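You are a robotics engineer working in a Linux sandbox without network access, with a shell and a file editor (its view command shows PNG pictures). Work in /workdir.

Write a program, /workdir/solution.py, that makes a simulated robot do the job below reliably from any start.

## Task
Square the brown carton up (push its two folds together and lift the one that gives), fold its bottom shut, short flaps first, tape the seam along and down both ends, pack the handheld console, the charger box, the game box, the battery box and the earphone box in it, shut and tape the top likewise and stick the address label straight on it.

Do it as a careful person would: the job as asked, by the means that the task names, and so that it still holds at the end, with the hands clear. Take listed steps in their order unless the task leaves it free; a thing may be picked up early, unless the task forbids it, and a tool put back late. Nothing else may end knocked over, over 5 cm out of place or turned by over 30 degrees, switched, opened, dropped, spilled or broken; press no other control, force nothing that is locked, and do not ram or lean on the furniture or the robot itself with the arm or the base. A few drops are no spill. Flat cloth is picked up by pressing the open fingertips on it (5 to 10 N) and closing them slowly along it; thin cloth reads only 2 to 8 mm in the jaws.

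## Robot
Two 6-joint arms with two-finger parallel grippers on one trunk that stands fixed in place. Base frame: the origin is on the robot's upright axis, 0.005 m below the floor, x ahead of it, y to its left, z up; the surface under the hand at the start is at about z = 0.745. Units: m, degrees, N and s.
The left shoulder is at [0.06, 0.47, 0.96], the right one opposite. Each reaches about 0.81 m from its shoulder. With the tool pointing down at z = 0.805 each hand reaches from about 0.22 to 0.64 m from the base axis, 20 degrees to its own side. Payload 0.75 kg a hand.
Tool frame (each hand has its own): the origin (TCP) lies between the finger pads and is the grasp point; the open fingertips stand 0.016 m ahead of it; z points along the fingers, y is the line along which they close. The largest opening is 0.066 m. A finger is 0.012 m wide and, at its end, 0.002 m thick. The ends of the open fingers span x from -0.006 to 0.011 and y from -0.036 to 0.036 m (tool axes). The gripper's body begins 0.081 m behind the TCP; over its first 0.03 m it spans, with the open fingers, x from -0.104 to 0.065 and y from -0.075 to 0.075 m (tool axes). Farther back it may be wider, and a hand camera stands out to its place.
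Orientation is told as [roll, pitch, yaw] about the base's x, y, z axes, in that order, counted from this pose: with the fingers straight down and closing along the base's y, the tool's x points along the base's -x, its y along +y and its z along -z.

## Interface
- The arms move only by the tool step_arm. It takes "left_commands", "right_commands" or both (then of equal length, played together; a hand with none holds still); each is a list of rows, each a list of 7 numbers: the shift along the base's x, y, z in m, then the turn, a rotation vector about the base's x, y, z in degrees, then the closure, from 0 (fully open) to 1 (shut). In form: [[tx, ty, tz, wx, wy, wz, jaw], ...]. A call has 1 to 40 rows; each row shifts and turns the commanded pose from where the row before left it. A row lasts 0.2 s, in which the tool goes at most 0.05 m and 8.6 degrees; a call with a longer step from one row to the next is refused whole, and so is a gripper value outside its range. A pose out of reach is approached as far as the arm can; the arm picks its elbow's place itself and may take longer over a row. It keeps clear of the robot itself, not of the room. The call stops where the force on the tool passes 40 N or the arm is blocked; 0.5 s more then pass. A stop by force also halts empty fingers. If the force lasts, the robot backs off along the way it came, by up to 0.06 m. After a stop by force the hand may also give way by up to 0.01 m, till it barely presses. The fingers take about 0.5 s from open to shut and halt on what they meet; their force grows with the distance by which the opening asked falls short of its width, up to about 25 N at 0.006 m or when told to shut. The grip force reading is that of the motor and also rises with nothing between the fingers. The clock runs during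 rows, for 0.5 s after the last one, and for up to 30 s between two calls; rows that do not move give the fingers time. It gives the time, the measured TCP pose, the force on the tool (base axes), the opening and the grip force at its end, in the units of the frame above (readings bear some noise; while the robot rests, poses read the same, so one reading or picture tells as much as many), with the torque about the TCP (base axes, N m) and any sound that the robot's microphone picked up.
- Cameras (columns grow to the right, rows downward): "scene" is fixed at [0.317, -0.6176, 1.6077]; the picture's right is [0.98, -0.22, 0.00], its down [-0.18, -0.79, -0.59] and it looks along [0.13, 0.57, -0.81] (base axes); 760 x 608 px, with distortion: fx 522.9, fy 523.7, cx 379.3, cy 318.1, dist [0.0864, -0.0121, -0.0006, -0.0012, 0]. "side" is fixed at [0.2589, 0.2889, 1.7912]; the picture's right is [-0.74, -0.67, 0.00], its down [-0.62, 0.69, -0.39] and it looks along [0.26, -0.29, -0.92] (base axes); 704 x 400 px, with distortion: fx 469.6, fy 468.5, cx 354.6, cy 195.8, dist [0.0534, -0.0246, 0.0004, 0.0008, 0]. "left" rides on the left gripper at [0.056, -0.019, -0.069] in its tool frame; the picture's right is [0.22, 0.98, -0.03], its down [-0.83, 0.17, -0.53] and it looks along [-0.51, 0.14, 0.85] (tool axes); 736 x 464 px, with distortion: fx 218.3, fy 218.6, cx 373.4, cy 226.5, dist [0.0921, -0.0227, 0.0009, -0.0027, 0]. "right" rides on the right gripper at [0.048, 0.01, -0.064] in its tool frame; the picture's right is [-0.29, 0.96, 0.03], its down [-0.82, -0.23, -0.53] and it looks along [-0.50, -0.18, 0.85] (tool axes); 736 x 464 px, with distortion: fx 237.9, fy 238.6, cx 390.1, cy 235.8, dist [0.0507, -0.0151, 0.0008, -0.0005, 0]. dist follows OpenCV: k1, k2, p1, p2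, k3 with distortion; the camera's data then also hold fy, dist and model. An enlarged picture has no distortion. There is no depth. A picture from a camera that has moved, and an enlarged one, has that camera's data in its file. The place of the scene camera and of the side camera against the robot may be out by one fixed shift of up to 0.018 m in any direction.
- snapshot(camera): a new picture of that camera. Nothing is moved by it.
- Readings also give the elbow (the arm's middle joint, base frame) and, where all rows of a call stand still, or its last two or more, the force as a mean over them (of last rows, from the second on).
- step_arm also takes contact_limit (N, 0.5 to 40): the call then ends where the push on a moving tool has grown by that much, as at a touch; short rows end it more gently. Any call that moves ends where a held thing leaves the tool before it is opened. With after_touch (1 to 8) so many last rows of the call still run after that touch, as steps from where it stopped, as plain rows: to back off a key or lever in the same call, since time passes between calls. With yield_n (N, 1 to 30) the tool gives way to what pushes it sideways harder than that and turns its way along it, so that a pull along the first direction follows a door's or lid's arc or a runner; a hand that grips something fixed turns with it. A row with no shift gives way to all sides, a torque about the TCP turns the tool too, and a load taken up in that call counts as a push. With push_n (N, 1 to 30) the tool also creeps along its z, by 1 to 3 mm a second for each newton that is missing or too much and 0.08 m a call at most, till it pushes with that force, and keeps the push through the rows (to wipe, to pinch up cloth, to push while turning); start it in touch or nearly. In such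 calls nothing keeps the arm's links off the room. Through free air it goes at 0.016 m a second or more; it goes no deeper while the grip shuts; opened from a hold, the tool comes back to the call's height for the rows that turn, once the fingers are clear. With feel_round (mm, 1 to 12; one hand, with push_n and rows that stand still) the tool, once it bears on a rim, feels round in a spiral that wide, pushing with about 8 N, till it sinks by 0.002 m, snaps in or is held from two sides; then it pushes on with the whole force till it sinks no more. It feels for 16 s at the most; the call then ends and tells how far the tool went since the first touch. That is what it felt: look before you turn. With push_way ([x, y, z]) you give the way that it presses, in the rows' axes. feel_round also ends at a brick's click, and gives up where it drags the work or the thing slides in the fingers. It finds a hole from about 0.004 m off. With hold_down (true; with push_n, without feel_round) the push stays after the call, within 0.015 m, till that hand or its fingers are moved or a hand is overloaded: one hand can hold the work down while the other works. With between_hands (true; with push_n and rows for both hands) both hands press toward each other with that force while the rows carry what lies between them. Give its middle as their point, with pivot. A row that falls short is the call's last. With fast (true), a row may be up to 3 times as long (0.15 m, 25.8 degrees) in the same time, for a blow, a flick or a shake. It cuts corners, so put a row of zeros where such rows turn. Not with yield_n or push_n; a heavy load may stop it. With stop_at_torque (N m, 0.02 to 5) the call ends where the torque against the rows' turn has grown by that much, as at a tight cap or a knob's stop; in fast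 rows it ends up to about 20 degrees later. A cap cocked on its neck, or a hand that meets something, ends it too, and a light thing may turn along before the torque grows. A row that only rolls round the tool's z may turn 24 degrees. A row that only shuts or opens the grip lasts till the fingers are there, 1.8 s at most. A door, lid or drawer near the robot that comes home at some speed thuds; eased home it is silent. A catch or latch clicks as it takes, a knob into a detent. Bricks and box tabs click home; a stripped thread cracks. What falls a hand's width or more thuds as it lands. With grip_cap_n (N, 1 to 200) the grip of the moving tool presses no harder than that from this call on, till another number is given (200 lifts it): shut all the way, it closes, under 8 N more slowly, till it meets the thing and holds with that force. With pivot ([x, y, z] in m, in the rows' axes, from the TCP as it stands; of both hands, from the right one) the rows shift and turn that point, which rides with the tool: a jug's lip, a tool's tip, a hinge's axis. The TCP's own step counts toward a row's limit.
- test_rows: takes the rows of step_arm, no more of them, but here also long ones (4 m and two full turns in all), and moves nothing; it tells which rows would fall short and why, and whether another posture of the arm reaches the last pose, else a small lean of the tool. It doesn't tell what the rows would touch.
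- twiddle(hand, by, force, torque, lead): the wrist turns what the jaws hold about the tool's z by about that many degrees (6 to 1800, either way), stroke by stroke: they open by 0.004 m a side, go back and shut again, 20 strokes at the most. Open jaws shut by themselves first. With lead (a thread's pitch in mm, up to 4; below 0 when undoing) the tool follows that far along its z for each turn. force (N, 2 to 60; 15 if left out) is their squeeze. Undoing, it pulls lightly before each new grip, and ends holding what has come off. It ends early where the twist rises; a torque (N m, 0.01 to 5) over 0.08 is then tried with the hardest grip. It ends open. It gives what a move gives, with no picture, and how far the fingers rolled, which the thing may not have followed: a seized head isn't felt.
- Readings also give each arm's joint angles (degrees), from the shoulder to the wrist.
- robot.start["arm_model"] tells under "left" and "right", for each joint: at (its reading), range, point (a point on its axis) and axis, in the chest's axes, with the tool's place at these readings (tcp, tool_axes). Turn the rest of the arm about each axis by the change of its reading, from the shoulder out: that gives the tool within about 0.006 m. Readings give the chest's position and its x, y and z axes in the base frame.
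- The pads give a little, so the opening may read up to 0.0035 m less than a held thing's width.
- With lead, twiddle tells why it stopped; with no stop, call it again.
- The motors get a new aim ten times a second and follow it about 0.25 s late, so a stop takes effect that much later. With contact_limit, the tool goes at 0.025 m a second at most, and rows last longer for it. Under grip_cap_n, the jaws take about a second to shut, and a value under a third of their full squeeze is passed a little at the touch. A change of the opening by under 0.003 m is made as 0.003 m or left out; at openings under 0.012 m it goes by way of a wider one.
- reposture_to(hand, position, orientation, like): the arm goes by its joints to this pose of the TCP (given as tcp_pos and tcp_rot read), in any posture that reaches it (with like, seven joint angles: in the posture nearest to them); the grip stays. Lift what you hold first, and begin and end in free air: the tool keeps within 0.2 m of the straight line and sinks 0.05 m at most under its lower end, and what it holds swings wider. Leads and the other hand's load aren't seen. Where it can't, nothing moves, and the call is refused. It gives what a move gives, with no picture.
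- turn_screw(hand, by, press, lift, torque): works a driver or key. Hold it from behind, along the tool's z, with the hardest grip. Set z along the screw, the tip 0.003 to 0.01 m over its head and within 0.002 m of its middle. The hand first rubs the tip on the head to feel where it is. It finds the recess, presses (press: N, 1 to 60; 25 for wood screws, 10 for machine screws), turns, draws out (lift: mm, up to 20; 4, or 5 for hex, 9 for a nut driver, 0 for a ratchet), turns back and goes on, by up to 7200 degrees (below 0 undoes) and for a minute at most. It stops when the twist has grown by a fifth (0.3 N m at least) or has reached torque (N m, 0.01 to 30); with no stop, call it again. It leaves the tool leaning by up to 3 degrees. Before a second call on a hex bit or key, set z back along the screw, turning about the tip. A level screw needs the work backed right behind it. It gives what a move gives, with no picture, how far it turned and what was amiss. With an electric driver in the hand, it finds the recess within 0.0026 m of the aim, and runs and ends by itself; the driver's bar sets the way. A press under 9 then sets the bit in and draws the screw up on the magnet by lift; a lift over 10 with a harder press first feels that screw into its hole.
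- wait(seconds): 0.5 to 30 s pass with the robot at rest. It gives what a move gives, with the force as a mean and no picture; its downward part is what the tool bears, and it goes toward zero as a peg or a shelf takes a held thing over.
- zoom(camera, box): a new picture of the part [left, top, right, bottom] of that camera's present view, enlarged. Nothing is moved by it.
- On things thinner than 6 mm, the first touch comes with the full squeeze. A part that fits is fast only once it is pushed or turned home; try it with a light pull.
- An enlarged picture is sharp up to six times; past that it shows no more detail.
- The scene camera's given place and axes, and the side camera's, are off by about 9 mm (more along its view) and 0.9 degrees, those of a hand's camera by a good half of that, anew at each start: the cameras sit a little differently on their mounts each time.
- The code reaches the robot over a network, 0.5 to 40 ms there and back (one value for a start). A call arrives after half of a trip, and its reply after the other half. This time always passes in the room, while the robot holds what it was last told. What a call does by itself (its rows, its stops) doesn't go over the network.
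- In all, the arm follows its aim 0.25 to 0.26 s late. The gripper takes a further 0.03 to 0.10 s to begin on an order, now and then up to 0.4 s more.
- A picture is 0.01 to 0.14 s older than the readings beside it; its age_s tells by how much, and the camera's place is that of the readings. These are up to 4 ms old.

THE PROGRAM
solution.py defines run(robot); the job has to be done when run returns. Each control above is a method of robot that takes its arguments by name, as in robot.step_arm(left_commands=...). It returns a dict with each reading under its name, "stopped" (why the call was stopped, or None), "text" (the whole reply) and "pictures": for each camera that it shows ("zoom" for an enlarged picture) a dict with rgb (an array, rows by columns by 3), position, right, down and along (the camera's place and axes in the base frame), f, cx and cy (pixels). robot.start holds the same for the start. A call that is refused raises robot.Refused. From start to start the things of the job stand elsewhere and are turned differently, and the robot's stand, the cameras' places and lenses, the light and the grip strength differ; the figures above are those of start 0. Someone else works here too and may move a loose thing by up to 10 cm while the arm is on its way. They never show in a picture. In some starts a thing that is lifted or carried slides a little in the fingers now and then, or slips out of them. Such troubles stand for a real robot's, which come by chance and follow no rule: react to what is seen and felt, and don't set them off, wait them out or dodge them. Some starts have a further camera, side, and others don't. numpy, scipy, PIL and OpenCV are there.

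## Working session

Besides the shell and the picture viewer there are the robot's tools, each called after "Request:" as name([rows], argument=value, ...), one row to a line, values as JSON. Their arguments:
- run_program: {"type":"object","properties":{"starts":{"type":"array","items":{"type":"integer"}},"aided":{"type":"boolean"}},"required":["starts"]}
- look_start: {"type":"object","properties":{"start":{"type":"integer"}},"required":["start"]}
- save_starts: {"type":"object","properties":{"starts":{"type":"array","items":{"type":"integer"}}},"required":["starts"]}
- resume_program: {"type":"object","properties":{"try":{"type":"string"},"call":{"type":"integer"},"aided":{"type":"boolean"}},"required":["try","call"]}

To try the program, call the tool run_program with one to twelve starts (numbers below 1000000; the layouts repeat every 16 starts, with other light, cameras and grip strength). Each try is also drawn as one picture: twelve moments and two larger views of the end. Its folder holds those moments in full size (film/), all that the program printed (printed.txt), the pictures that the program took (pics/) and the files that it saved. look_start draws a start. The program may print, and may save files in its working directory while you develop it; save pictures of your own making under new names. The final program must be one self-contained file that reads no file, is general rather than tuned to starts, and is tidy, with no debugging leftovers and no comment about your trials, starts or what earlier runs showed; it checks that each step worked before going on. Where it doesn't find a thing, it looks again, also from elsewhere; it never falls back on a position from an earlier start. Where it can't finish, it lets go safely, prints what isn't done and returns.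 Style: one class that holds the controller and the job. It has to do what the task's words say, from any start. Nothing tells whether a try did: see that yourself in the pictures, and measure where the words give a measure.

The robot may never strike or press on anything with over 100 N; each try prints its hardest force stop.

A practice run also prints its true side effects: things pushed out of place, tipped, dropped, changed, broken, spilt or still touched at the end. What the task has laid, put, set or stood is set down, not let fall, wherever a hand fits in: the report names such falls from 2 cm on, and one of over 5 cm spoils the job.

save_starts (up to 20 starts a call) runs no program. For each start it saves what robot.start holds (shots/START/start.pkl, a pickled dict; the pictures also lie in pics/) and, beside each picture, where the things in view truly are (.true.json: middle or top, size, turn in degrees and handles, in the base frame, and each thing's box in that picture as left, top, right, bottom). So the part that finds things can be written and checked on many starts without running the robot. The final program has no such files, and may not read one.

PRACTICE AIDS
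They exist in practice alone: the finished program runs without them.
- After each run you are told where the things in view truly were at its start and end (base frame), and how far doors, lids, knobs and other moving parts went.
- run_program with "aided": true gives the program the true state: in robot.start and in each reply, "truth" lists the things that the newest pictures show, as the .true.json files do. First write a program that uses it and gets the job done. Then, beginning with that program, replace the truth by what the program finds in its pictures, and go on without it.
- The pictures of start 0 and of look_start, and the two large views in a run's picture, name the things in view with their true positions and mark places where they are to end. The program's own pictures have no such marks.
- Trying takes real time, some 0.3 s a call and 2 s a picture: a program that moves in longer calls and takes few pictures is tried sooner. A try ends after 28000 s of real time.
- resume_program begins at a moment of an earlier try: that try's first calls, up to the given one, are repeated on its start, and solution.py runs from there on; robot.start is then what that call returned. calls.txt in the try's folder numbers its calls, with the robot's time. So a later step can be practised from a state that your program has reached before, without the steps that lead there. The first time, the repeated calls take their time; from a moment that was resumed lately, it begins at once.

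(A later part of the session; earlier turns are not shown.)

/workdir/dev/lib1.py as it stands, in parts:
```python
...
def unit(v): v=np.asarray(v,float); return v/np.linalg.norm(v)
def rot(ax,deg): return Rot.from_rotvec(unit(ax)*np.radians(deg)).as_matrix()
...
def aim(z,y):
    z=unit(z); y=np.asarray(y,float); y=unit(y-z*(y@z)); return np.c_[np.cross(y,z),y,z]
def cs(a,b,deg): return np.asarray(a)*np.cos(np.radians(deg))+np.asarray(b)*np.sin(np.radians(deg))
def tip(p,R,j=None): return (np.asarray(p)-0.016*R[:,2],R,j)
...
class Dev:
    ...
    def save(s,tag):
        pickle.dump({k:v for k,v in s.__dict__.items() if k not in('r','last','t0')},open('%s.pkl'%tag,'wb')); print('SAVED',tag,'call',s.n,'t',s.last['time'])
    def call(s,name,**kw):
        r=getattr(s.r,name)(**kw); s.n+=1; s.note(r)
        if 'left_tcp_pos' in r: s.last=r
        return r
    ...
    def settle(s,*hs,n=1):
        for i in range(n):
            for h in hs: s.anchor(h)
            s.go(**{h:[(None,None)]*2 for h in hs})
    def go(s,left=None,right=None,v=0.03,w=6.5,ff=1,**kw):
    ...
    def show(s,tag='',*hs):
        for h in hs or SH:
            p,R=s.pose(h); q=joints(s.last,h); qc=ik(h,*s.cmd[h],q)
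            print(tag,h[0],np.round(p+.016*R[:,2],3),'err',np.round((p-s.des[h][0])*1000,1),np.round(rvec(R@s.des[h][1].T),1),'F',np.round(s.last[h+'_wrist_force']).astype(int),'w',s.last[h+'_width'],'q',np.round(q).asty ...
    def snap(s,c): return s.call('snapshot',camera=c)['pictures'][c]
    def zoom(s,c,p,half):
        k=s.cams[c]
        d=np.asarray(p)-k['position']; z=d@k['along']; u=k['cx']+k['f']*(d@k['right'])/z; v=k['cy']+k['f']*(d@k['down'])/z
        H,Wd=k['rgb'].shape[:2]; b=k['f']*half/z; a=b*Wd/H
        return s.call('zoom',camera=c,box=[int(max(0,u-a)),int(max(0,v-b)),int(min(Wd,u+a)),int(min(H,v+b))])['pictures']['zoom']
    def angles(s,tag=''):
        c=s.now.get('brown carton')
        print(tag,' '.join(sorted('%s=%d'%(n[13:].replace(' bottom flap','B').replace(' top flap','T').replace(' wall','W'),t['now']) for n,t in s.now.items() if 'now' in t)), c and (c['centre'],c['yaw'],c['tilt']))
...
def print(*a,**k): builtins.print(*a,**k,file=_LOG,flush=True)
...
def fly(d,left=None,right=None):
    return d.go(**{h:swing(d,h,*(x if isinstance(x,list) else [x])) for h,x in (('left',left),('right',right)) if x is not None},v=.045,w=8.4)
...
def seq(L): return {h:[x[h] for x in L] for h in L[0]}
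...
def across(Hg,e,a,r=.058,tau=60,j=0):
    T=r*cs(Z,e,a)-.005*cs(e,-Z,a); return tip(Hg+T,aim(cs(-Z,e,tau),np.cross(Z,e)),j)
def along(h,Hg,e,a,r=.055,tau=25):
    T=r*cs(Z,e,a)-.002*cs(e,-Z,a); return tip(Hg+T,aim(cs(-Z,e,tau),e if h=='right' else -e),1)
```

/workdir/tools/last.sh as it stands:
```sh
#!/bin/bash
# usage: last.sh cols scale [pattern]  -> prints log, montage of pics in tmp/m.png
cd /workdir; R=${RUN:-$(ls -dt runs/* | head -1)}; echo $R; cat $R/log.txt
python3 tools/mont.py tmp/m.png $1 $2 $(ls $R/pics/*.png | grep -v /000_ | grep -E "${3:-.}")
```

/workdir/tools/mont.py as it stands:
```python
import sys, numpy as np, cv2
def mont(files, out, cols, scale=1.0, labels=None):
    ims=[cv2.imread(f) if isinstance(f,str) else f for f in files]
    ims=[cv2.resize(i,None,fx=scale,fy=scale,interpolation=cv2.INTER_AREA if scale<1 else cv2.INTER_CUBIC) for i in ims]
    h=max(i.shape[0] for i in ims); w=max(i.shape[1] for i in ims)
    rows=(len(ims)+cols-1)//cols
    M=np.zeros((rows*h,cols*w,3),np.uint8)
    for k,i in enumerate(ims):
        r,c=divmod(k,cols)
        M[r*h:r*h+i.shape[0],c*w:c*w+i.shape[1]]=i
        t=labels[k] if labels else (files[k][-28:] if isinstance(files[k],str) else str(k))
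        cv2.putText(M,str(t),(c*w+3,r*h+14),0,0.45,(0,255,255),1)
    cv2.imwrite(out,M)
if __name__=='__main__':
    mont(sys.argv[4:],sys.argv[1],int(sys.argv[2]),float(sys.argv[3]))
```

```bash
cd /workdir && tools/last.sh 3 0.6
```

```text
runs/027_start9
[ 0.298 -0.011  0.913] [ 0.521 -0.011  0.913]
0.03 backB=-1 backW=92 frontB=-1 frontT=1 leftB=57 leftT=0 leftW=87 rightB=51 ([0.406, -0.088, 0.867], 0.0, 90)
 l [ 0.312 -0.041  0.948] err [-1.6 -2.   4.8] [-0.6 -0.4 -0.5] F [ 1 -2  4] w 0.044 q [-59  28  72 -15  58  37] dq [-0.  -1.5 -0.3 -0.4 -0.1  0.6]
0 backB=-1 backW=92 frontB=-1 frontT=1 leftB=88 leftT=0 leftW=87 rightB=51 ([0.406, -0.088, 0.867], 0.0, 90)
 l [ 0.317 -0.042  0.921] err [ 2.4 -3.   7.9] [-0.7 -0.8 -0. ] F [ 2 -2  6] w 0.0442 q [-59  30  75 -15  54  38] dq [ 0.1 -1.5 -1.   0.1 -0.1  0. ]
-0.02 backB=-1 backW=92 frontB=-1 frontT=5 leftB=92 leftT=0 leftW=87 rightB=51 ([0.406, -0.094, 0.866], 0.0, 90)
 l [ 0.317 -0.048  0.918] err [ 2.4 -8.1 24.8] [-2.7 -1.1  0.3] F [ 3 -4 20] w 0.0445 q [-59  30  76 -17  51  39] dq [ 0.1 -2.7 -1.8 -0.6 -0.  -0.2]
-0.04 backB=-3 backW=92 frontB=-1 frontT=11 leftB=91 leftT=0 leftW=87 rightB=51 ([0.405, -0.101, 0.865], 0.0, 90)
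 l [ 0.317 -0.055  0.918] err [  2.3 -14.6  44.3] [-5.  -1.6  0.6] F [ 3 -5 32] w 0.0445 q [-59  30  78 -18  47  40] dq [-0.1 -4.1 -2.3 -1.3 -0.3 -0.4]
0.55 backB=-1 backW=92 frontB=-1 frontT=12 leftB=93 leftT=0 leftW=87 rightB=51 ([0.408, -0.103, 0.865], 0.0, 90)
 l [ 0.313 -0.056  0.918] err [  3.  -15.7  49.3] [-5.7 -1.6  1.1] F [ 4 -8 28] w 0.0302 q [-60  29  79 -19  46  40] dq [-0.1 -3.5 -2.3 -1.6 -0.6 -0.2]
0.7 backB=-1 backW=92 frontB=-1 frontT=10 leftB=94 leftT=0 leftW=87 rightB=51 ([0.409, -0.101, 0.866], -1.0, 90)
 l [ 0.309 -0.053  0.919] err [  3.4 -13.   49.8] [-5.6 -2.1  0.9] F [ 3 -7 24] w 0.0203 q [-60  28  80 -18  45  39] dq [-0.1 -3.2 -1.6 -1.4 -0.8  0. ]
0.8 backB=-1 backW=92 frontB=-1 frontT=10 leftB=94 leftT=0 leftW=87 rightB=51 ([0.409, -0.101, 0.866], -1.0, 90)
 l [ 0.307 -0.054  0.919] err [  4.1 -13.5  49.8] [-5.5 -2.5  0.7] F [ 2 -4 24] w 0.0155 q [-60  28  80 -18  45  39] dq [-0.1 -3.2 -1.7 -1.2 -0.9  0.1]
1 backB=-1 backW=92 frontB=-1 frontT=10 leftB=98 leftT=0 leftW=87 rightB=51 ([0.41, -0.102, 0.865], -1.0, 90)
 l [ 0.303 -0.055  0.919] err [  1.8 -14.5  49.8] [-5.4 -2.4  0.2] F [ 1 -4 23] w 0.0075 q [-60  28  80 -18  45  39] dq [-0.3 -3.2 -1.9 -1.2 -0.6  0.4]
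 backB=-1 backW=92 frontB=-1 leftB=58 leftT=0 leftW=88 rightB=51 ([0.439, -0.089, 0.867], -1.0, 90)
0.03 backB=-1 backT=2 backW=92 frontB=-1 leftB=58 rightB=53 rightT=0 rightW=88 ([0.439, -0.089, 0.867], -1.0, 90)
 r [0.506 0.018 0.944] err [1.4 0.8 0.8] [ 0.1 -0.6  0.4] F [-11 -10   0] w 0.044 q [ 41  45  48  24  59 -60] dq [-0.2 -1.7  1.8  1.  -1.3 -1.8]
0 backB=-1 backT=2 backW=92 frontB=-1 leftB=58 rightB=82 rightT=0 rightW=87 ([0.442, -0.09, 0.868], 0.0, 90)
 r [0.508 0.02  0.928] err [ 2.7  3.2 14.6] [ 1.  -1.5  0.3] F [-12  -9   6] w 0.0447 q [ 40  48  44  27  61 -60] dq [-0.1 -2.3  0.8  0.8 -0.9 -1.5]
-0.02 backB=-1 backT=4 backW=92 frontB=-1 leftB=58 rightB=122 rightT=0 rightW=87 ([0.441, -0.088, 0.867], 0.0, 90)
 r [0.508 0.022 0.91 ] err [ 2.7  5.1 16.7] [ 1.3 -1.8  0.6] F [-7 -5  7] w 0.0442 q [ 40  51  42  29  63 -60] dq [-0.  -2.3  0.5  0.9 -0.9 -1.7]
-0.04 backB=-1 backT=1 backW=93 frontB=-1 leftB=59 rightB=125 rightT=0 rightW=86 ([0.463, -0.085, 0.867], -7.0, 90)
 r [0.507 0.022 0.882] err [2.1 4.9 8.4] [ 1.  -0.8  0.1] F [-4 -2  4] w 0.0437 q [ 39  54  42  30  62 -60] dq [-0.  -1.8  1.   1.3 -0.7 -1.4]
0.55 backB=-1 backT=0 backW=93 frontB=-1 leftB=58 rightB=127 rightT=0 rightW=87 ([0.462, -0.085, 0.867], -7.0, 90)
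 r [0.51  0.021 0.872] err [0.1 3.5 3.9] [ 0.3 -0.6  0.3] F [-12 -10   1] w 0.0295 q [ 39  56  41  30  63 -60] dq [ 0.1 -1.8  1.5  0.9 -1.  -1.3]
0.7 backB=-1 backT=0 backW=93 frontB=-1 leftB=58 rightB=124 rightT=0 rightW=86 ([0.465, -0.085, 0.867], -7.0, 90)
 r [0.513 0.022 0.871] err [-0.9  4.5  3.1] [ 0.1 -0.5  0.2] F [-15 -10   2] w 0.0195 q [ 39  57  38  29  64 -59] dq [ 0.2 -1.6  1.2  0.9 -0.9 -1.4]
0.8 backB=-1 backT=0 backW=93 frontB=-1 leftB=58 rightB=123 rightT=0 rightW=87 ([0.466, -0.085, 0.867], -7.0, 90)
 r [0.515 0.021 0.871] err [-1.8  4.2  2.6] [-0.2 -0.2  0.1] F [-14 -11   0] w 0.0132 q [ 39  58  36  29  65 -59] dq [ 0.3 -1.7  1.5  0.7 -0.8 -1.2]
1 backB=-1 backT=0 backW=92 frontB=-1 leftB=58 rightB=118 rightT=0 rightW=87 ([0.469, -0.085, 0.867], -7.0, 90)
 r [0.518 0.021 0.87 ] err [-0.4  3.8  2.4] [ 0.1 -0.2 -0. ] F [-15 -11   1] w 0.0 q [ 39  58  36  29  65 -59] dq [ 0.2 -1.7  1.5  1.  -1.  -1.3]
 backB=-1 backT=0 backW=92 frontB=-1 leftB=46 leftW=87 rightB=71 rightW=87 ([0.443, -0.084, 0.867], -30.0, 90)
SAVED a call 127 t 211.2
```

View /workdir/tmp/m.png

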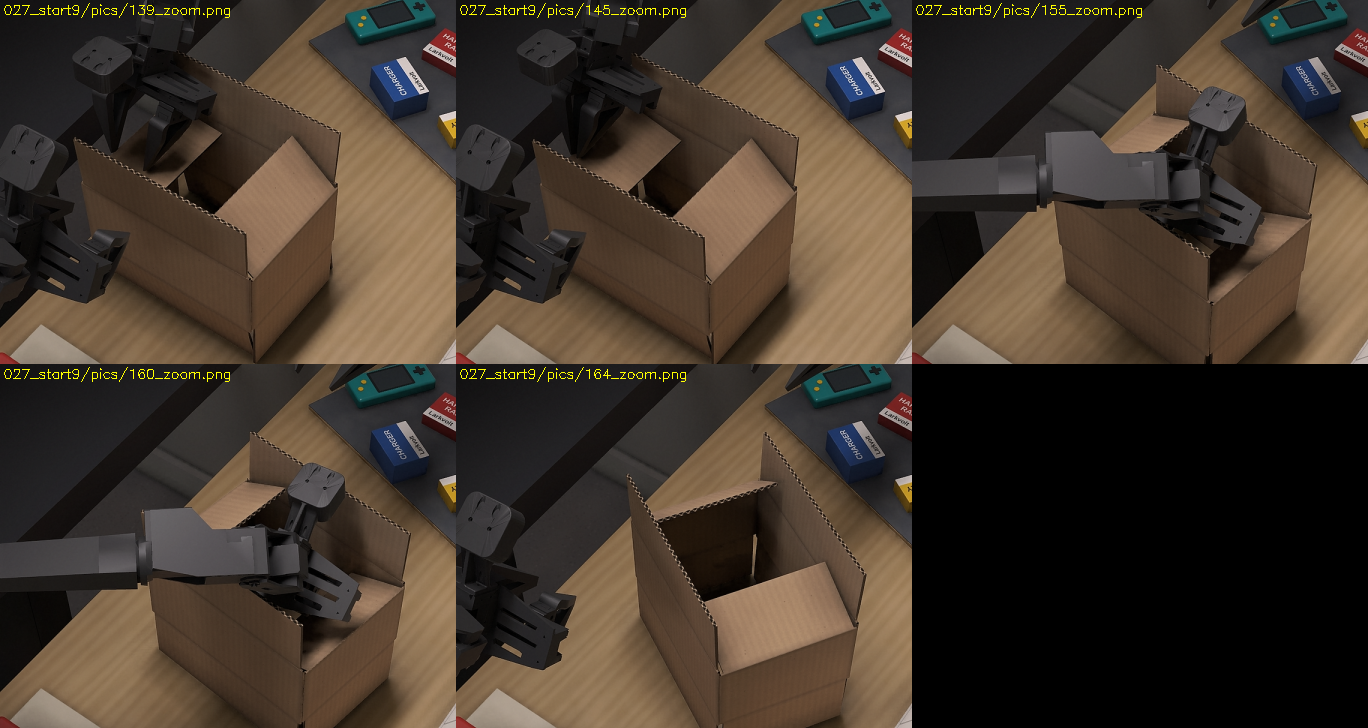

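```bash
cd /workdir && cat dev/e15.py; cat runs/025_start9/log.txt | cut -c1-150
```

```text
def run(robot):
    d=Dev(robot,'022_start9/a')
    C,u,f=frame(d); p,RL=d.des['left'];  P=p+.016*RL[:,2]; E=C+.125*f
    d.go(left=[tip(E+rot(u,-a)@(P-E)-a/90*.26*f+h*Z+a/90*.05*Y,rot(u,-a)@RL) for a,h in ((15,0),(40,0),(65,.01),(90,.03))],v=.02)
    R=Rz(-12)@rot(u,-92)@RL; Q=np.array([.485,.04,d.z0+.225])
    d.go(left=[tip(Q+.03*Z,R)],v=.02); d.go(left=tip(Q,R),v=.01); d.go(left=[(None,None,0)]*3+[tip(Q+.045*Z+.03*Y,R)]); d.angles(); d.snap('side')
    A,B=[np.array(d.T['brown carton %s bottom flap'%n]['pivot']) for n in('left','right')]; e=unit(B-A); print(A,B)
    N=lambda a,**k:dict(left=across(A,e,a,**k),right=across(B,-e,a,**k))
    fly(d,left=[tip(Q+.06*Z+.2*Y,R),N(-25)['left']],right=N(-25)['right']); d.settle('left','right'); d.show(); d.save('a'); a0=-10
    def test(L,a0):
      for a1 in L:
        d.go(**seq([N(a) for a in np.linspace(a0,a1,int(abs(a1-a0)/10)+1)])); a0=a1; d.angles(a1); print(d.last['left_wrist_force'],d.last['right_wrist_force'])
        if a1>=90: d.zoom('scene',(A+B)/2,.25); d.show()
    test((20,-10,45,0,70,10,95,20),-10)
    d.call('wait',seconds=10); d.angles(); d.save('b')
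    N=lambda a,**k:dict(left=along('left',A,e,a,**k),right=along('right',B,-e,a,**k))
    fly(d,**N(0,r=.08)); fly(d,**N(20)); test((110,30,135,30),20)
    d.call('wait',seconds=10); d.angles(); d.save('c')
 backB=-1 backW=93 frontB=0 leftB=0 leftW=87 rightB=0 rightW=87 ([0.329, 0.05, 0.867], -92.0, 90)
[0.409 0.156 0.913] [ 0.402 -0.068  0.913]
 l [0.41  0.186 0.963] err [ 0.3  1.  -0.6] [-0.3  0.2  0.5] F [ 8 -2 -2] w 0.066 q [-15  12 113 -71  63 116] dq [-0.4  1.1 -0.3 -0.4 -0.2  0.7]
 r [ 0.402 -0.096  0.963] err [ 0.6  1.4 -0.2] [0.4 0.2 0. ] F [-6 -2  0] w 0.066 q [  29   15  109   77   50 -110] dq [-0.2 -0.4  1.   0.9  0.4 -2. ]
SAVED a call 79 t 122.6
20 backB=-1 backW=93 frontB=0 leftB=16 leftW=86 rightB=15 rightT=0 rightW=86 ([0.332, 0.053, 0.867], -89.0, 90)
[-6.4, 7.3, 1.1] [-6.4, -10.1, 1.5]
-10 backB=-1 backW=94 frontB=0 leftB=3 leftW=86 rightB=3 rightT=0 rightW=86 ([0.332, 0.055, 0.867], -89.0, 90)
[9.1, -2.8, -2.7] [7.6, 5.3, -2.1]
45 backB=-1 backW=94 frontB=0 leftB=39 leftW=85 rightB=43 rightT=0 rightW=85 ([0.333, 0.056, 0.867], -88.0, 90)
[-7.3, 9.6, 2.6] [-5.9, -9.6, 3.2]
0 backB=-1 backW=94 frontB=0 leftB=17 leftW=85 rightB=18 rightT=0 rightW=85 ([0.331, 0.055, 0.867], -89.0, 90)
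[7.9, -3.6, -1.4] [7.8, 5.2, -2.0]
70 backB=-2 backW=93 frontB=-1 leftB=68 leftW=86 rightB=71 rightT=0 rightW=86 ([0.334, 0.056, 0.867], -88.0, 90)
[-6.5, 8.8, 4.2] [-6.7, -12.2, 5.3]
10 backB=-1 backW=93 frontB=-1 leftB=32 leftW=86 rightB=34 rightT=0 rightW=86 ([0.332, 0.056, 0.867], -88.0, 90)
[7.0, -3.6, -1.3] [6.1, 6.6, -3.1]
95 backB=-1 backW=92 frontB=-1 leftB=89 leftW=87 rightB=101 rightT=0 rightW=87 ([0.333, 0.06, 0.867], -88.0, 90)
[1.2, -0.1, 6.1] [3.1, 0.9, 6.3]
 l [0.407 0.098 0.919] err [-0.5  0.6  5.9] [-0.7  0.   0.6] F [1 0 6] w 0.066 q [-28  22 108 -81  52 120] dq [-0.  -1.5 -0.3 -0.5  0.1 -0.1]
 r [ 0.407 -0.009  0.924] err [ 3.1  1.  10.5] [ 1.4 -0.  -0.5] F [3 1 6] w 0.0658 q [  39   27   98   85   42 -112] dq [-0.5 -1.4 -0.1  1.5  1.  -1.3
20 backB=-1 backW=92 frontB=-1 leftB=45 leftW=87 rightB=51 rightT=0 rightW=87 ([0.332, 0.06, 0.867], -88.0, 90)
[7.2, -4.1, -2.0] [7.0, 5.5, -2.6]
 backB=-1 backW=92 frontB=-1 leftB=45 leftW=87 rightB=51 rightT=0 rightW=87 ([0.332, 0.06, 0.867], -88.0, 90)
SAVED b call 89 t 148.1
110 backB=-1 backW=92 frontB=-1 leftB=103 leftW=87 rightB=111 rightT=0 rightW=87 ([0.334, 0.057, 0.867], -89.0, 90)
[1.2, -0.6, 5.9] [1.0, 0.7, 7.9]
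 l [0.409 0.104 0.902] err [1.7 0.6 5.5] [-0.4 -0.6  0.3] F [ 1 -1  6] w 0.0 q [-38  22  91 -25  53 -24] dq [-0.3 -1.3 -0.8  0.3 -0.  -0.4]
 r [ 0.407 -0.014  0.906] err [3.4 1.1 9.6] [ 1.3 -1.  -0.5] F [1 1 8] w 0.0 q [47 32 75 20 54 40] dq [-0.1 -2.2  0.9  0.5 -1.6 -0.8]
30 backB=-1 backW=92 frontB=-1 leftB=52 leftW=87 rightB=57 rightT=0 rightW=87 ([0.333, 0.057, 0.867], -89.0, 90)
[7.5, -5.4, -0.2] [7.8, 8.1, 0.3]
135 backB=-1 backW=92 frontB=-1 leftB=124 leftW=87 rightB=131 rightT=0 rightW=87 ([0.333, 0.056, 0.867], -89.0, 90)
[3.7, -4.4, 11.5] [9.3, 12.0, 5.1]
 l [0.409 0.113 0.882] err [ 1.3 -2.8  6.3] [-0.8 -1.3 -0.4] F [ 4 -4 12] w 0.0 q [-37  23  95 -27  50 -19] dq [-0.7 -1.4 -0.7  0.1 -0.6  0.5]
 r [ 0.407 -0.02   0.89 ] err [ 3.3  7.3 14.1] [ 2.1 -1.2 -0.8] F [ 9 12  5] w 0.0 q [46 31 79 22 50 37] dq [ 0.4 -0.1  0.   1.  -1.6 -0.4]
30 backB=-1 backW=92 frontB=-1 leftB=64 leftW=87 rightB=69 rightT=0 rightW=87 ([0.333, 0.055, 0.867], -89.0, 90)
[7.4, -6.1, 1.0] [7.9, 8.1, 0.7]
 backB=-1 backW=92 frontB=-1 leftB=64 leftW=87 rightB=69 rightT=0 rightW=87 ([0.333, 0.055, 0.867], -89.0, 90)
SAVED c call 98 t 175.1
```

```bash
cd /workdir && cat > dev/e18.py <<'E'
def run(robot):
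    d=Dev(robot,'025_start9/b')
    A,B=[np.array(d.T['brown carton %s bottom flap'%n]['pivot']) for n in('left','right')]; e=unit(B-A); print(A,B)
    N=lambda a,**k:dict(left=across(A,e,a,**k),right=across(B,-e,a,**k))
    def arc(a0,a1): d.go(**seq([N(a) for a in np.linspace(a0,a1,int(abs(a1-a0)/10)+1)])); d.angles(a1)
    for w in (0,0,3,10,30):
        arc(20,95)
        if w: d.call('wait',seconds=w); d.angles('held %d'%w)
        arc(95,20)
    d.call('wait',seconds=10); d.angles()
E
cat dev/lib1.py dev/e18.py > solution.py
```

```text
(no output)
```

Request:
resume_program(try="025_start9", call=89, aided=true)

```text
start 9: the program ran to its end; ended at 225 s after 14 calls; force stops 0; side effects: none; picture: runs/028_start9/film.png
truly, at the start (base frame, m): brown carton middle [0.445, 0.083, 0.742], turned -89.0 degrees; handheld console middle [0.365, 0.463, 0.758], turned -125.0 degrees; brown carton inside top [0.4, 0.082, 0.819], turned -89.0 degrees; charger box middle [0.446, 0.345, 0.766], turned 147.0 degrees; game box middle [0.476, 0.452, 0.758], turned -5.0 degrees; battery box middle [0.55, 0.344, 0.759], turned -125.0 degrees; earphone box middle [0.582, 0.459, 0.762], turned -120.0 degrees; address label middle [0.39, -0.376, 0.823], turned -91.0 degrees; brown carton back bottom flap middle [0.359, -0.069, 0.751], turned to 0.0 degrees (shut 90.0, open 0.0); brown carton right bottom flap middle [0.363, -0.104, 0.744], turned to -0.0 degrees (shut 90.0, open 0.0); brown carton back wall middle [0.448, -0.067, 0.751], turned to 178.0 degrees (shut 90.0, open 0.0); brown carton front bottom flap middle [0.356, 0.081, 0.742], turned to 0.0 degrees (shut 90.0, open 0.0); brown carton right wall middle [0.448, -0.102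, 0.744], turned to 2.0 degrees (shut 90.0, open 0.0); brown carton left bottom flap middle [0.359, 0.116, 0.748], turned to 0.0 degrees (shut 90.0, open 0.0); brown carton left wall middle [0.444, 0.118, 0.748], turned to 2.0 degrees (shut 90.0, open 0.0); brown carton back top flap middle [0.536, -0.065, 0.751], turned to 0.0 degrees (shut 90.0, open 0.0)
truly, at the end (base frame, m): brown carton middle [0.336, 0.064, 0.867], turned -88.0 degrees; handheld console middle [0.365, 0.463, 0.758], turned -125.0 degrees; brown carton inside top [0.413, 0.066, 0.911], turned -88.0 degrees; charger box middle [0.446, 0.345, 0.766], turned 147.0 degrees; game box middle [0.476, 0.452, 0.758], turned -5.0 degrees; battery box middle [0.55, 0.344, 0.759], turned -125.0 degrees; earphone box middle [0.582, 0.459, 0.762], turned -120.0 degrees; address label middle [0.39, -0.376, 0.823], turned -91.0 degrees; brown carton right bottom flap middle [0.416, -0.015, 0.931], turned to 63.0 degrees (shut 90.0, open 0.0); brown carton left bottom flap middle [0.41, 0.144, 0.936], turned to 53.1 degrees (shut 90.0, open 0.0); brown carton right wall middle [0.416, -0.049, 0.867], turned to 88.0 degrees (shut 90.0, open 0.0); brown carton left wall middle [0.41, 0.175, 0.867], turned to 88.0 degrees (shut 90.0, open 0.0); brown carton front bottom flap middle [0.335, 0.063, 0.955], turned to -1.5 degrees (shut 90.0, open 0.0); brown carton back bottom flap middle [0.491, 0.063, 0.955], turned to -1.4 degrees (shut 90.0, open 0.0); brown carton back wall middle [0.49, 0.063, 0.867], turned to 92.0 degrees (shut 90.0, open 0.0); brown carton right top flap middle [0.416, -0.049, 0.782], turned to 0.1 degrees (shut 90.0, open 0.0)
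truly, parts that move: brown carton back bottom flap turns from 90 (shut) to 0 (open) degrees: 0 at the start, -1.4 to 0 on the way, -1.4 at the end; brown carton right bottom flap turns from 90 (shut) to 0 (open) degrees: -0 at the start, -0 to 105.6 on the way, 63 at the end; brown carton back wall turns from 90 (shut) to 0 (open) degrees: 178 at the start, 91.8 to 178 on the way, 92 at the end; brown carton front bottom flap turns from 90 (shut) to 0 (open) degrees: 0 at the start, -1.5 to 0 on the way, -1.5 at the end; brown carton right wall turns from 90 (shut) to 0 (open) degrees: 2 at the start, 2 to 88.2 on the way, 88 at the end; brown carton left bottom flap turns from 90 (shut) to 0 (open) degrees: 0 at the start, 0 to 92.2 on the way, 53.1 at the end; brown carton left wall turns from 90 (shut) to 0 (open) degrees: 2 at the start, 2 to 88.2 on the way, 88 at the end; brown carton back top flap turns from 90 (shut) to 0 (open) degrees: 0 at the start, 0 to 0 on the way, 0 at the end
```

```bash
cd /workdir && cat $(ls -dt runs/* | head -1)/log.txt
```

```text
[0.406 0.17  0.913] [ 0.412 -0.053  0.913]
95 backB=-1 backW=92 frontB=-1 leftB=90 leftW=87 rightB=103 rightT=0 rightW=87 ([0.333, 0.062, 0.867], -88.0, 90)
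20 backB=-1 backW=92 frontB=-1 leftB=47 leftW=87 rightB=54 rightT=0 rightW=87 ([0.333, 0.062, 0.867], -88.0, 90)
95 backB=-1 backW=92 frontB=-1 leftB=91 leftW=88 rightB=104 rightT=0 rightW=88 ([0.334, 0.062, 0.867], -88.0, 90)
20 backB=-1 backW=92 frontB=-1 leftB=49 leftW=88 rightB=56 rightT=0 rightW=88 ([0.334, 0.062, 0.867], -88.0, 90)
95 backB=-1 backW=91 frontB=-1 leftB=91 leftW=88 rightB=103 rightT=0 rightW=88 ([0.335, 0.063, 0.867], -88.0, 90)
held 3 backB=-1 backW=91 frontB=-1 leftB=92 leftW=88 rightB=103 rightT=0 rightW=88 ([0.335, 0.063, 0.867], -88.0, 90)
20 backB=-1 backW=91 frontB=-1 leftB=53 leftW=88 rightB=60 rightT=0 rightW=88 ([0.335, 0.063, 0.867], -88.0, 90)
95 backB=-1 backW=92 frontB=-1 leftB=90 leftW=87 rightB=103 rightT=0 rightW=87 ([0.335, 0.064, 0.867], -88.0, 90)
held 10 backB=-1 backW=92 frontB=-1 leftB=90 leftW=87 rightB=104 rightT=0 rightW=87 ([0.335, 0.064, 0.867], -88.0, 90)
20 backB=-1 backW=92 frontB=-1 leftB=53 leftW=87 rightB=61 rightT=0 rightW=87 ([0.335, 0.063, 0.867], -88.0, 90)
95 backB=-1 backW=92 frontB=-1 leftB=90 leftW=88 rightB=104 rightT=0 rightW=88 ([0.336, 0.064, 0.867], -88.0, 90)
held 30 backB=-1 backW=92 frontB=-1 leftB=91 leftW=88 rightB=105 rightT=0 rightW=88 ([0.336, 0.064, 0.867], -88.0, 90)
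20 backB=-1 backW=92 frontB=-1 leftB=53 leftW=88 rightB=63 rightT=0 rightW=88 ([0.336, 0.064, 0.867], -88.0, 90)
 backB=-1 backW=92 frontB=-1 leftB=53 leftW=88 rightB=63 rightT=0 rightW=88 ([0.336, 0.064, 0.867], -88.0, 90)
```

```bash
cd /workdir
cat > dev/e19.py <<'E'
def run(robot):
    d=Dev(robot,'025_start9/c')
    A,B=[np.array(d.T['brown carton %s bottom flap'%n]['pivot']) for n in('left','right')]; e=unit(B-A); print(A,B)
    def al(h,H,e,a):
        p,R,j=along(h,H,e,a,tau=np.interp(a,[90,150],[25,12])); return tip(p+.016*R[:,2]+.02*X,rot(Y,-15)@R,1)
    N=lambda a,**k:dict(left=al('left',A,e,a),right=al('right',B,-e,a))
    def arc(a0,a1): ok=d.go(**seq([N(a) for a in np.linspace(a0,a1,int(abs(a1-a0)/10)+1)])); d.angles(a1); print(d.last['left_wrist_force'],d.last['right_wrist_force']); return ok
    arc(30,120); arc(120,135); arc(135,150); d.zoom('scene',(A+B)/2,.2); d.call('wait',seconds=5); arc(150,20)
    t=d.T['brown carton back bottom flap']; e=unit(t['axis']); e=e*np.sign(-e[1]); Q=np.r_[t['centre'][:2],d.z0+.225]; R=aim(cs(-Z,e,28),np.cross(Z,e))
    fly(d,left=[(d.des['left'][0]+[0,.05,.06],d.des['left'][1]),tip(Q+.05*Z,R,.3)],right=(d.des['right'][0]+[0,-.15,.05],d.des['right'][1])); d.settle('left')
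    d.go(left=[tip(Q,R)]+[(None,None,1)]*4+[tip(Q+.02*Z,R)],v=.015); d.angles()
    Q=np.array([.41,.06,d.z0+.225]); R=Rot.from_euler('x',-2,degrees=True).as_matrix()@aim(cs(-Z,X,28),Y)
    d.go(left=tip(Q+.02*Z,R)); d.go(left=[tip(Q,R)]+[(None,None,0)]*3+[tip(Q+.045*Z,R)],v=.012); d.snap('side'); d.angles()
    A,B=[np.array(d.T['brown carton %s bottom flap'%n]['pivot']) for n in('back','front')]; e=unit(B-A); print(A,B)
    N=lambda a,**k:dict(left=across(A,e,a,r=.055,**k),right=across(B,-e,a,r=.055,**k))
    fly(d,left=[tip(Q+.06*Z+.1*Y,R),N(-25)['left']],right=N(-25)['right']); d.settle('left','right'); d.save('a'); a0=-10
    for a1 in (10,20,35,50,70,90):
        if not arc(a0,a1): break
        a0=a1
        if a1 in(20,50,90): d.zoom('scene',(A+B)/2,.2)
    else:
        d.call('wait',seconds=5); d.show(); arc(90,20); d.save('b')
E
cat dev/lib1.py dev/e19.py > solution.py
```

```text
(no output)
```

Request:
resume_program(try="025_start9", call=98, aided=true)

```text
start 9: the program ran to its end; ended at 223 s after 25 calls; force stops 0; side effects: none; picture: runs/029_start9/film.png
truly, at the start (base frame, m): brown carton middle [0.445, 0.083, 0.742], turned -89.0 degrees; handheld console middle [0.365, 0.463, 0.758], turned -125.0 degrees; brown carton inside top [0.4, 0.082, 0.819], turned -89.0 degrees; charger box middle [0.446, 0.345, 0.766], turned 147.0 degrees; game box middle [0.476, 0.452, 0.758], turned -5.0 degrees; battery box middle [0.55, 0.344, 0.759], turned -125.0 degrees; earphone box middle [0.582, 0.459, 0.762], turned -120.0 degrees; address label middle [0.39, -0.376, 0.823], turned -91.0 degrees; brown carton back bottom flap middle [0.359, -0.069, 0.751], turned to 0.0 degrees (shut 90.0, open 0.0); brown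 carton right bottom flap middle [0.363, -0.104, 0.744], turned to -0.0 degrees (shut 90.0, open 0.0); brown carton back wall middle [0.448, -0.067, 0.751], turned to 178.0 degrees (shut 90.0, open 0.0); brown carton front bottom flap middle [0.356, 0.081, 0.742], turned to 0.0 degrees (shut 90.0, open 0.0); brown carton right wall middle [0.448, -0.102, 0.744], turned to 2.0 degrees (shut 90.0, open 0.0); brown carton left bottom flap middle [0.359, 0.116, 0.748], turned to 0.0 degrees (shut 90.0, open 0.0); brown carton left wall middle [0.444, 0.118, 0.748], turned to 2.0 degrees (shut 90.0, open 0.0); brown carton back top flap middle [0.536, -0.065, 0.751], turned to 0.0 degrees (shut 90.0, open 0.0)
truly, at the end (base frame, m): brown carton middle [0.409, -0.072, 0.867], turned -3.0 degrees; handheld console middle [0.365, 0.463, 0.758], turned -125.0 degrees; brown carton inside top [0.413, 0.005, 0.911], turned -3.0 degrees; charger box middle [0.446, 0.345, 0.766], turned 147.0 degrees; game box middle [0.476, 0.452, 0.758], turned -5.0 degrees; battery box middle [0.55, 0.344, 0.759], turned -125.0 degrees; earphone box middle [0.582, 0.459, 0.762], turned -120.0 degrees; address label middle [0.39, -0.376, 0.823], turned -91.0 degrees; brown carton back bottom flap middle [0.415, 0.053, 0.942], turned to 48.9 degrees (shut 90.0, open 0.0); brown carton front bottom flap middle [0.411, -0.042, 0.941], turned to 51.9 degrees (shut 90.0, open 0.0); brown carton back wall middle [0.417, 0.081, 0.867], turned to 90.1 degrees (shut 90.0, open 0.0); brown carton left bottom flap middle [0.339, 0.008, 0.915], turned to 87.1 degrees (shut 90.0, open 0.0); brown carton right bottom flap middle [0.487, 0.001, 0.915], turned to 87.1 degrees (shut 90.0, open 0.0); brown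 carton left wall middle [0.301, 0.01, 0.867], turned to 89.9 degrees (shut 90.0, open 0.0); brown carton right wall middle [0.525, -0.001, 0.867], turned to 89.9 degrees (shut 90.0, open 0.0); brown carton front top flap middle [0.409, -0.072, 0.778], turned to 0.6 degrees (shut 90.0, open 0.0)
truly, parts that move: brown carton back bottom flap turns from 90 (shut) to 0 (open) degrees: 0 at the start, -2.1 to 85.4 on the way, 48.9 at the end; brown carton right bottom flap turns from 90 (shut) to 0 (open) degrees: -0 at the start, -0 to 141.5 on the way, 87.1 at the end; brown carton back wall turns from 90 (shut) to 0 (open) degrees: 178 at the start, 90 to 178 on the way, 90.1 at the end; brown carton front bottom flap turns from 90 (shut) to 0 (open) degrees: 0 at the start, -1.6 to 90.3 on the way, 51.9 at the end; brown carton right wall turns from 90 (shut) to 0 (open) degrees: 2 at the start, 2 to 90 on the way, 89.9 at the end; brown carton left bottom flap turns from 90 (shut) to 0 (open) degrees: 0 at the start, 0 to 142.3 on the way, 87.1 at the end; brown carton left wall turns from 90 (shut) to 0 (open) degrees: 2 at the start, 2 to 90 on the way, 89.9 at the end; brown carton back top flap turns from 90 (shut) to 0 (open) degrees: 0 at the start, 0 to 0.4 on the way, 0.4 at the end
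```

```bash
cd /workdir && tools/last.sh 2 0.7 | cut -c1-160
```

```text
runs/029_start9
[0.408 0.166 0.913] [ 0.412 -0.058  0.913]
120 backB=-1 backW=92 frontB=-1 leftB=121 leftT=0 leftW=87 rightB=116 rightW=87 ([0.334, 0.056, 0.867], -89.0, 90)
[-5.3, 5.2, 3.0] [-6.7, -7.4, 0.4]
135 backB=-1 backW=92 leftB=138 leftT=0 leftW=87 rightB=128 rightT=0 rightW=87 ([0.334, 0.056, 0.867], -89.0, 90)
[1.7, -1.5, 4.9] [-6.8, -7.1, 1.4]
150 backB=-1 backW=92 leftB=142 leftT=0 leftW=87 rightB=141 rightT=0 rightW=87 ([0.332, 0.056, 0.867], -89.0, 90)
[1.7, -7.2, 9.4] [1.6, 4.6, 5.1]
20 backB=-1 backW=92 frontB=-1 leftB=84 leftW=87 rightB=84 rightT=0 rightW=87 ([0.333, 0.056, 0.867], -89.0, 90)
[6.2, -4.7, -0.3] [7.7, 8.1, -1.0]
 backB=-2 backT=0 backW=92 frontB=-1 leftB=84 leftW=87 rightB=84 rightW=87 ([0.336, 0.063, 0.878], -91.0, 89)
 backB=0 backT=0 backW=92 frontB=-1 leftB=84 leftW=87 rightB=84 rightW=87 ([0.408, -0.079, 0.867], -1.0, 90)
[0.416 0.074 0.917] [ 0.408 -0.079  0.917]
SAVED a call 112 t 209.3
10 backB=8 backW=92 frontB=6 frontT=1 leftB=84 leftW=88 rightB=84 rightW=88 ([0.409, -0.076, 0.867], -1.0, 90)
[-6.9, 7.9, 0.1] [-6.3, -8.4, 0.6]
20 backB=14 backW=91 frontB=14 frontT=1 leftB=84 leftW=88 rightB=84 rightW=88 ([0.409, -0.075, 0.867], -1.0, 90)
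[-5.6, 12.3, 2.1] [-5.6, -11.3, 2.7]
35 backB=29 backW=90 frontB=25 frontT=0 leftB=84 leftW=89 rightB=84 rightW=89 ([0.409, -0.072, 0.867], -2.0, 90)
[-6.1, 12.1, 2.1] [-5.2, -11.4, 3.8]
50 backB=44 backW=90 frontB=42 frontT=0 leftB=86 leftW=89 rightB=86 rightW=89 ([0.409, -0.072, 0.867], -3.0, 90)
[-5.8, 13.1, 3.3] [-6.7, -13.0, 5.4]
70 backB=66 backW=90 frontB=69 frontT=0 leftB=88 leftW=90 rightB=88 rightW=90 ([0.409, -0.07, 0.867], -3.0, 90)
[-4.8, 11.8, 4.5] [-3.2, -12.8, 7.6]
90 backB=83 backW=90 frontB=90 frontT=0 leftB=90 leftW=90 rightB=90 rightW=90 ([0.409, -0.072, 0.867], -3.0, 90)
[1.9, -0.8, 7.0] [-3.6, -3.6, 10.8]
 l [0.415 0.017 0.929] err [ 1.4 -2.2  6.3] [-1.1 -0.2  0.4] F [1 0 6] w 0.066 q [-36  29  94 -79  48 110] dq [-0.1 -1.4 -0.3 -1.3 -0.3  0.5]
 r [ 0.412 -0.023  0.936] err [ 1.   0.9 13.5] [ 1.4  0.7 -0.6] F [-4 -3 10] w 0.066 q [  37   25   99   83   42 -110] dq [-0.3 -1.6 -0.2  1.3  0.9 -0. ]
20 backB=48 backW=90 frontB=51 frontT=0 leftB=87 leftW=89 rightB=87 rightW=89 ([0.409, -0.072, 0.867], -3.0, 90)
[7.1, -4.5, -2.5] [6.8, 5.0, -2.3]
SAVED b call 123 t 223.4
```

View /workdir/tmp/m.png

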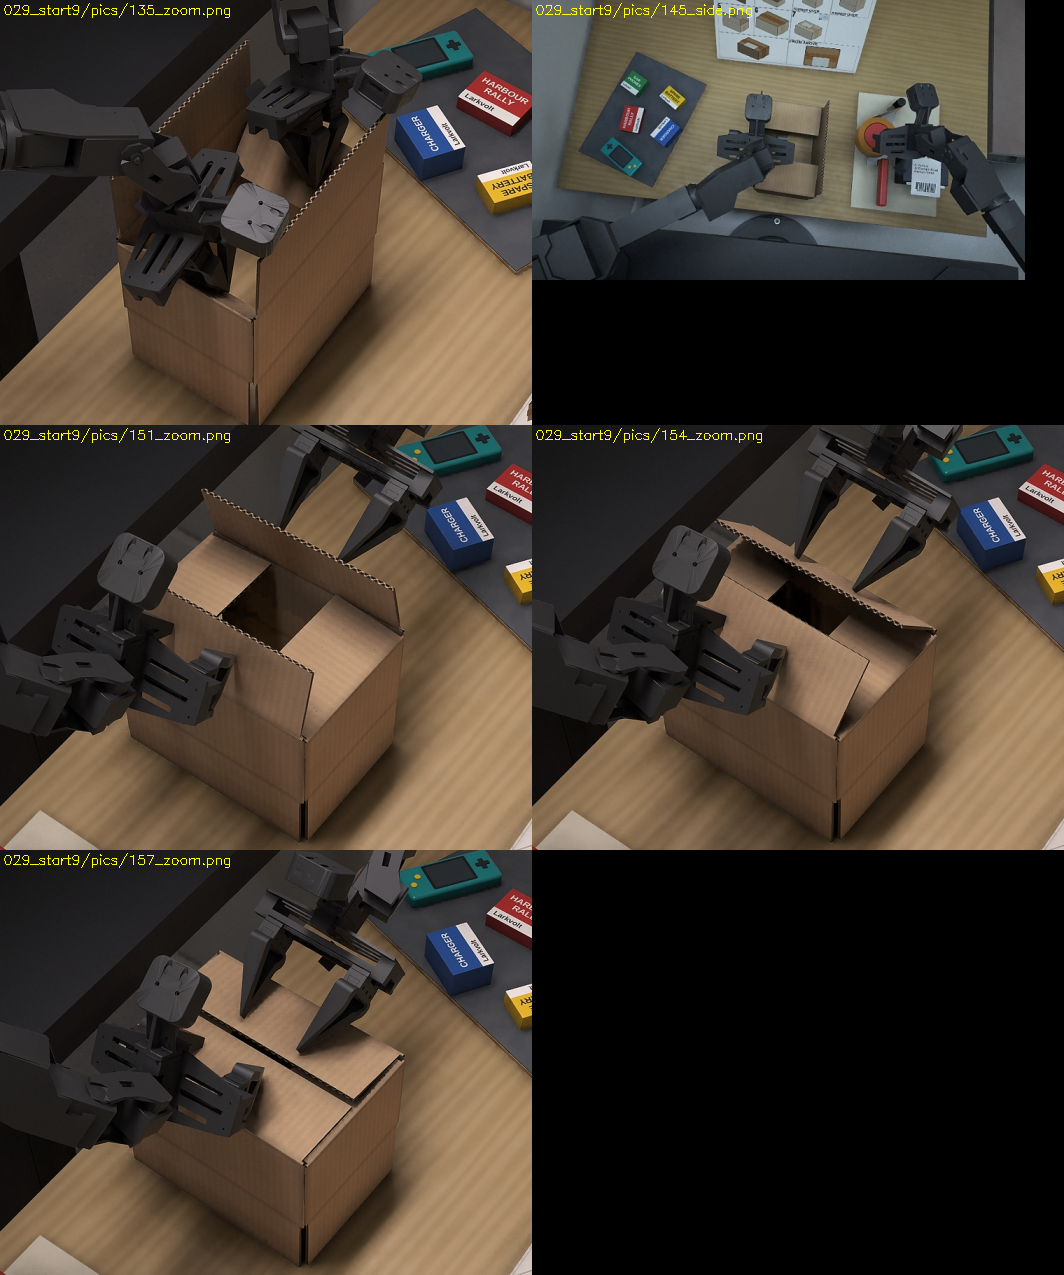

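```bash
cd /workdir
cat dev/e5.py dev/e6.py dev/e7.py; ls runs/015*/pics runs/016*/pics | head -40
```

```text
def run(robot):
    d=Dev(robot); d.z0=d.T['brown carton']['foot_top_z'][0]
    C,u,f=frame(d); RL=aim(cs(-Z,u,10),f); RR=aim(cs(-Z,-u,10),-f)
    G=np.array([.45,-.258,.79])
    d.go(right=campose(d,'right',G+[.13,-.01,.2],G+[.13,-.01,0],up=-Y)); d.settle('right'); d.snap('right'); hzoom(d,'right',G+[.13,-.01,0],.05)
    d.go(right=campose(d,'right',G+[0,-.01,.25],G+[0,-.01,0],up=-Y)); d.settle('right'); hzoom(d,'right',G+[0,-.01,0],.13)
    d.go(left=tip(C-0.05*u+0.15*Z,RL),right=tip(C+0.19*u+0.15*Z,RR))
    d.go(left=tip(C-0.05*u+0.05*Z,RL),right=tip(C+0.19*u+0.05*Z,RR)); d.settle('left','right')
    d.go(left=tip(C-0.05*u+0.008*Z,RL),right=tip(C+0.19*u+0.008*Z,RR),v=.015)
    d.go(left=tip(C-0.09*u+0.008*Z,RL),right=tip(C+0.15*u+0.008*Z,RR),v=.01); d.angles('drag')
    d.go(left=tip(C-0.09*u+0.04*Z,RL),right=tip(C+0.15*u+0.04*Z,RR),v=.02)
    d.save('a')
    C,u,f=frame(d); Lf=C-0.11*u; H=C+0.11*u; Rf=C+0.26*u
    L=campose(d,'left',Lf-.14*f-.02*u+.032*Z,Lf-.05*f+.032*Z); R=campose(d,'right',Rf-.16*f+.01*u+.035*Z,Rf-.05*f-.03*u+.035*Z)
    d.go(left=[(L[0]+.08*Z,L[1]),L],right=[(R[0]+.08*Z,R[1]),R]); d.settle('left','right'); d.show()
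    hzoom(d,'left',Lf-.06*f+.005*Z,.02); hzoom(d,'right',Rf-.06*f+.005*Z,.025); d.snap('left'); d.snap('right')
def run(robot):
    d=Dev(robot); d.z0=d.T['brown carton']['foot_top_z'][0]
    g=d.T['red tape gun']; G=np.array(g['centre']); a=Rz(g['yaw'])@X; b=np.cross(Z,a); print(g,d.z0)
    d.zoom('side',G,.17); d.zoom('scene',G,.15); d.zoom('side',G+.125*a-.04*b,.045); d.zoom('scene',G+.125*a-.04*b,.05)
    d.go(right=campose(d,'right',G+.2*b+.12*Z-.08*a,G-.06*a)); d.settle('right'); hzoom(d,'right',G-.06*a,.08); hzoom(d,'right',G+.12*a-.03*b,.05)
    d.go(right=campose(d,'right',G+.25*Z-.08*a,G-.02*a)); d.settle('right'); hzoom(d,'right',G-.04*a,.12)
    d.save('a')
def run(robot):
    d=Dev(robot); k=d.cams['side']; P=np.array([.5,-.05,1.0]); v=unit(P-k['position']); z=unit(np.cross(v,np.cross([.7,.7,0],v))); y=np.cross(z,v); rec=[]
    for ang,j in ((0,0),(0,1),(90,1),(180,0)):
        R=rot(z,ang-180)@aim(z,y); 
        if ang==0 and R[2,0]<0: y=-y; R=rot(z,ang-180)@aim(z,y)
        if ang==180: R=rot(z,-10)@R
        d.go(right=[(P,R,j),(None,None),(None,None)]); p,R=d.pose('right'); rec.append((p,R,d.zoom('side',P-.12*z,.17)))
    pickle.dump(rec,open('rec.pkl','wb'))
runs/015_start8/pics:
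000_left.json
000_left.png
000_right.json
000_right.png
000_scene.json
000_scene.png
000_side.json
000_side.png
006_right.json
006_right.png
008_zoom.json
008_zoom.png
010_right.json
010_right.png
012_zoom.json
012_zoom.png
014_zoom.json
014_zoom.png
017_zoom.json
017_zoom.png
020_zoom.json
020_zoom.png

runs/016_start8/pics:
021_zoom.json
021_zoom.png
028_zoom.json
028_zoom.png
029_right.json
029_right.png
032_zoom.json
032_zoom.png
034_zoom.json
034_zoom.png
036_zoom.json
036_zoom.png
038_zoom.json
038_zoom.png
041_zoom.json
```

```bash
cd /workdir && cat dev/e8.py dev/e9.py; cat runs/015_start8/log.txt | cut -c1-200; python3 tools/mont.py tmp/m.png 3 0.6 runs/016_start8/pics/{021,028,032}_zoom.png runs/016_start8/pics/029_right.png $(ls runs/013*/pics/*zoom.png | head -5)
```

```text
def run(robot):
    d=Dev(robot); d.z0=d.T['brown carton']['foot_top_z'][0]
    g=d.T['red tape gun']; G=np.array(g['centre']); a=Rz(g['yaw'])@X; b=np.cross(Z,a)
    R=aim(cs(-Z,a,25),b); P=G-.036*a-.017*b-.020*Z
    d.go(right=tip(P+.15*Z,DOWN,.45)); d.go(right=tip(P-.1*R[:,2],R)); d.go(right=tip(P-.06*R[:,2],R)); d.settle('right'); d.snap('right'); d.show('','right')
    d.go(right=tip(P,R),v=.015); d.show('','right'); d.zoom('side',P,.1); gun(d)
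    d.go(right=[(None,None,1)]*4); gun(d); d.show('','right'); d.snap('right')
    p=d.des['right'][0]; d.held=(R.T@(G-p),R.T@np.c_[a,b,Z])
    for h in (.02,.05,.15):
        d.go(right=(p+h*Z,None),v=.01); d.zoom('side',G+h*Z,.17); gun(d,h)
    d.call('wait',seconds=5); gun(d); d.show('','right'); d.zoom('scene',G+h*Z,.2)
    d.save('a')
def run(robot):
    d=Dev(robot,'015_start8/a'); p,R=d.pose('right'); d.held=(R.T@(np.array([.48,-.241,.909])-p),R.T@Rz(6)@Ry(2.3))
    C,u,f=frame(d); s=unit([-1,0,0]); P=np.array([.52,-.05,d.z0+.012+.012])
    d.go(right=[(p+.1*Z,None,None,5*Z)]); q=branch('right',gunpose(d,P+.1*Z,s,10),1); print(q); d.go(right=viaq(d,'right',q),w=8); d.show('','right'); d.go(left=tip(C-.06*u+.15*Z,DOWN)); d.go(right=gunpose(d,P+.03*Z,s,10),left=tip(C-.06*u+.04*Z,DOWN)); d.show(); d.settle('right','left'); d.show(); gun(d)
    d.zoom('scene',P,.12); d.snap('right'); d.save('a')
    d.go(right=gunpose(d,P-.008*Z,s,10),left=tip(C-.06*u+.004*Z,DOWN),v=.01); d.show(); gun(d); d.zoom('scene',P,.1)
    for k in (.03,.06,.1):
        d.go(right=gunpose(d,P-.008*Z+k*s,s,10),v=.008); d.show(k,'right'); gun(d); d.zoom('scene',P+k/2*s,.1)
    d.save('b')
    d.go(right=gunpose(d,P+.02*Z+.14*s,s,10),v=.008); d.show(k,'right'); gun(d); d.zoom('scene',P+.08*s,.1); d.zoom('side',P+.08*s,.12); d.snap('right')
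    d.save('c')
 r [ 0.426 -0.256  0.818] err [1.2 1.1 0. ] [ 0.  -0.4  0.3] F [2 1 4] w 0.036 q [ 37  16 122 -33  24  59] dq [-0.4 -0.8 -1.3  3.6  0.8 -3.9]
 r [ 0.447 -0.247  0.775] err [-2.8  8.3 10.8] [ 1.2 -1.1 -0.3] F [-24  -1  24] w 0.0357 q [ 36  25 118 -42  18  70] dq [ 1.1 -2.6  0.2  5.3  0.9 -3.9]
 gun ([0.484, -0.235, 0.783], 5.0, 0, [[0.392, -0.26, 0.783]]) w 0.0357 0.0 F [-23.5, -1.3, 24.5] [-1.35, 0.13, -0.98]
 gun ([0.487, -0.236, 0.783], 6.0, 0, [[0.396, -0.262, 0.783]]) w 0.0217 33.4 F [-13.6, -4.1, 19.5] [-0.19, 0.41, -0.14]
 r [ 0.452 -0.251  0.774] err [2.2 4.2 9.8] [ 0.7 -1.2  0.2] F [-14  -4  20] w 0.0217 q [ 35  25 118 -42  18  68] dq [ 0.3 -2.2 -0.2  5.3  0.8 -5.3]
0.02 gun ([0.483, -0.237, 0.785], 6.0, 1, [[0.392, -0.265, 0.787]]) w 0.0217 33.0 F [3.2, 4.6, -10.5] [-0.01, -0.03, 0.01]
0.05 gun ([0.48, -0.242, 0.81], 6.0, 2, [[0.389, -0.269, 0.813]]) w 0.0217 32.7 F [-0.4, 0.6, -9.5] [0.02, 0.18, 0.07]
0.15 gun ([0.48, -0.241, 0.909], 6.0, 2, [[0.389, -0.268, 0.913]]) w 0.0217 33.0 F [-0.8, 0.0, -10.3] [0.02, 0.11, 0.06]
 gun ([0.48, -0.241, 0.909], 6.0, 2, [[0.389, -0.268, 0.913]]) w 0.0217 33.3 F [0.2, 0.5, -10.2] [-0.01, 0.1, 0.05]
 r [ 0.446 -0.259  0.902] err [ -2.9  -3.3 -11.8] [-0.7  1.1 -0. ] F [  0   0 -10] w 0.0217 q [ 34   8 111 -18  41  41] dq [-0.3  2.1  0.4  1.8  0.6 -1.5]
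SAVED a call 17 t 18.9
```

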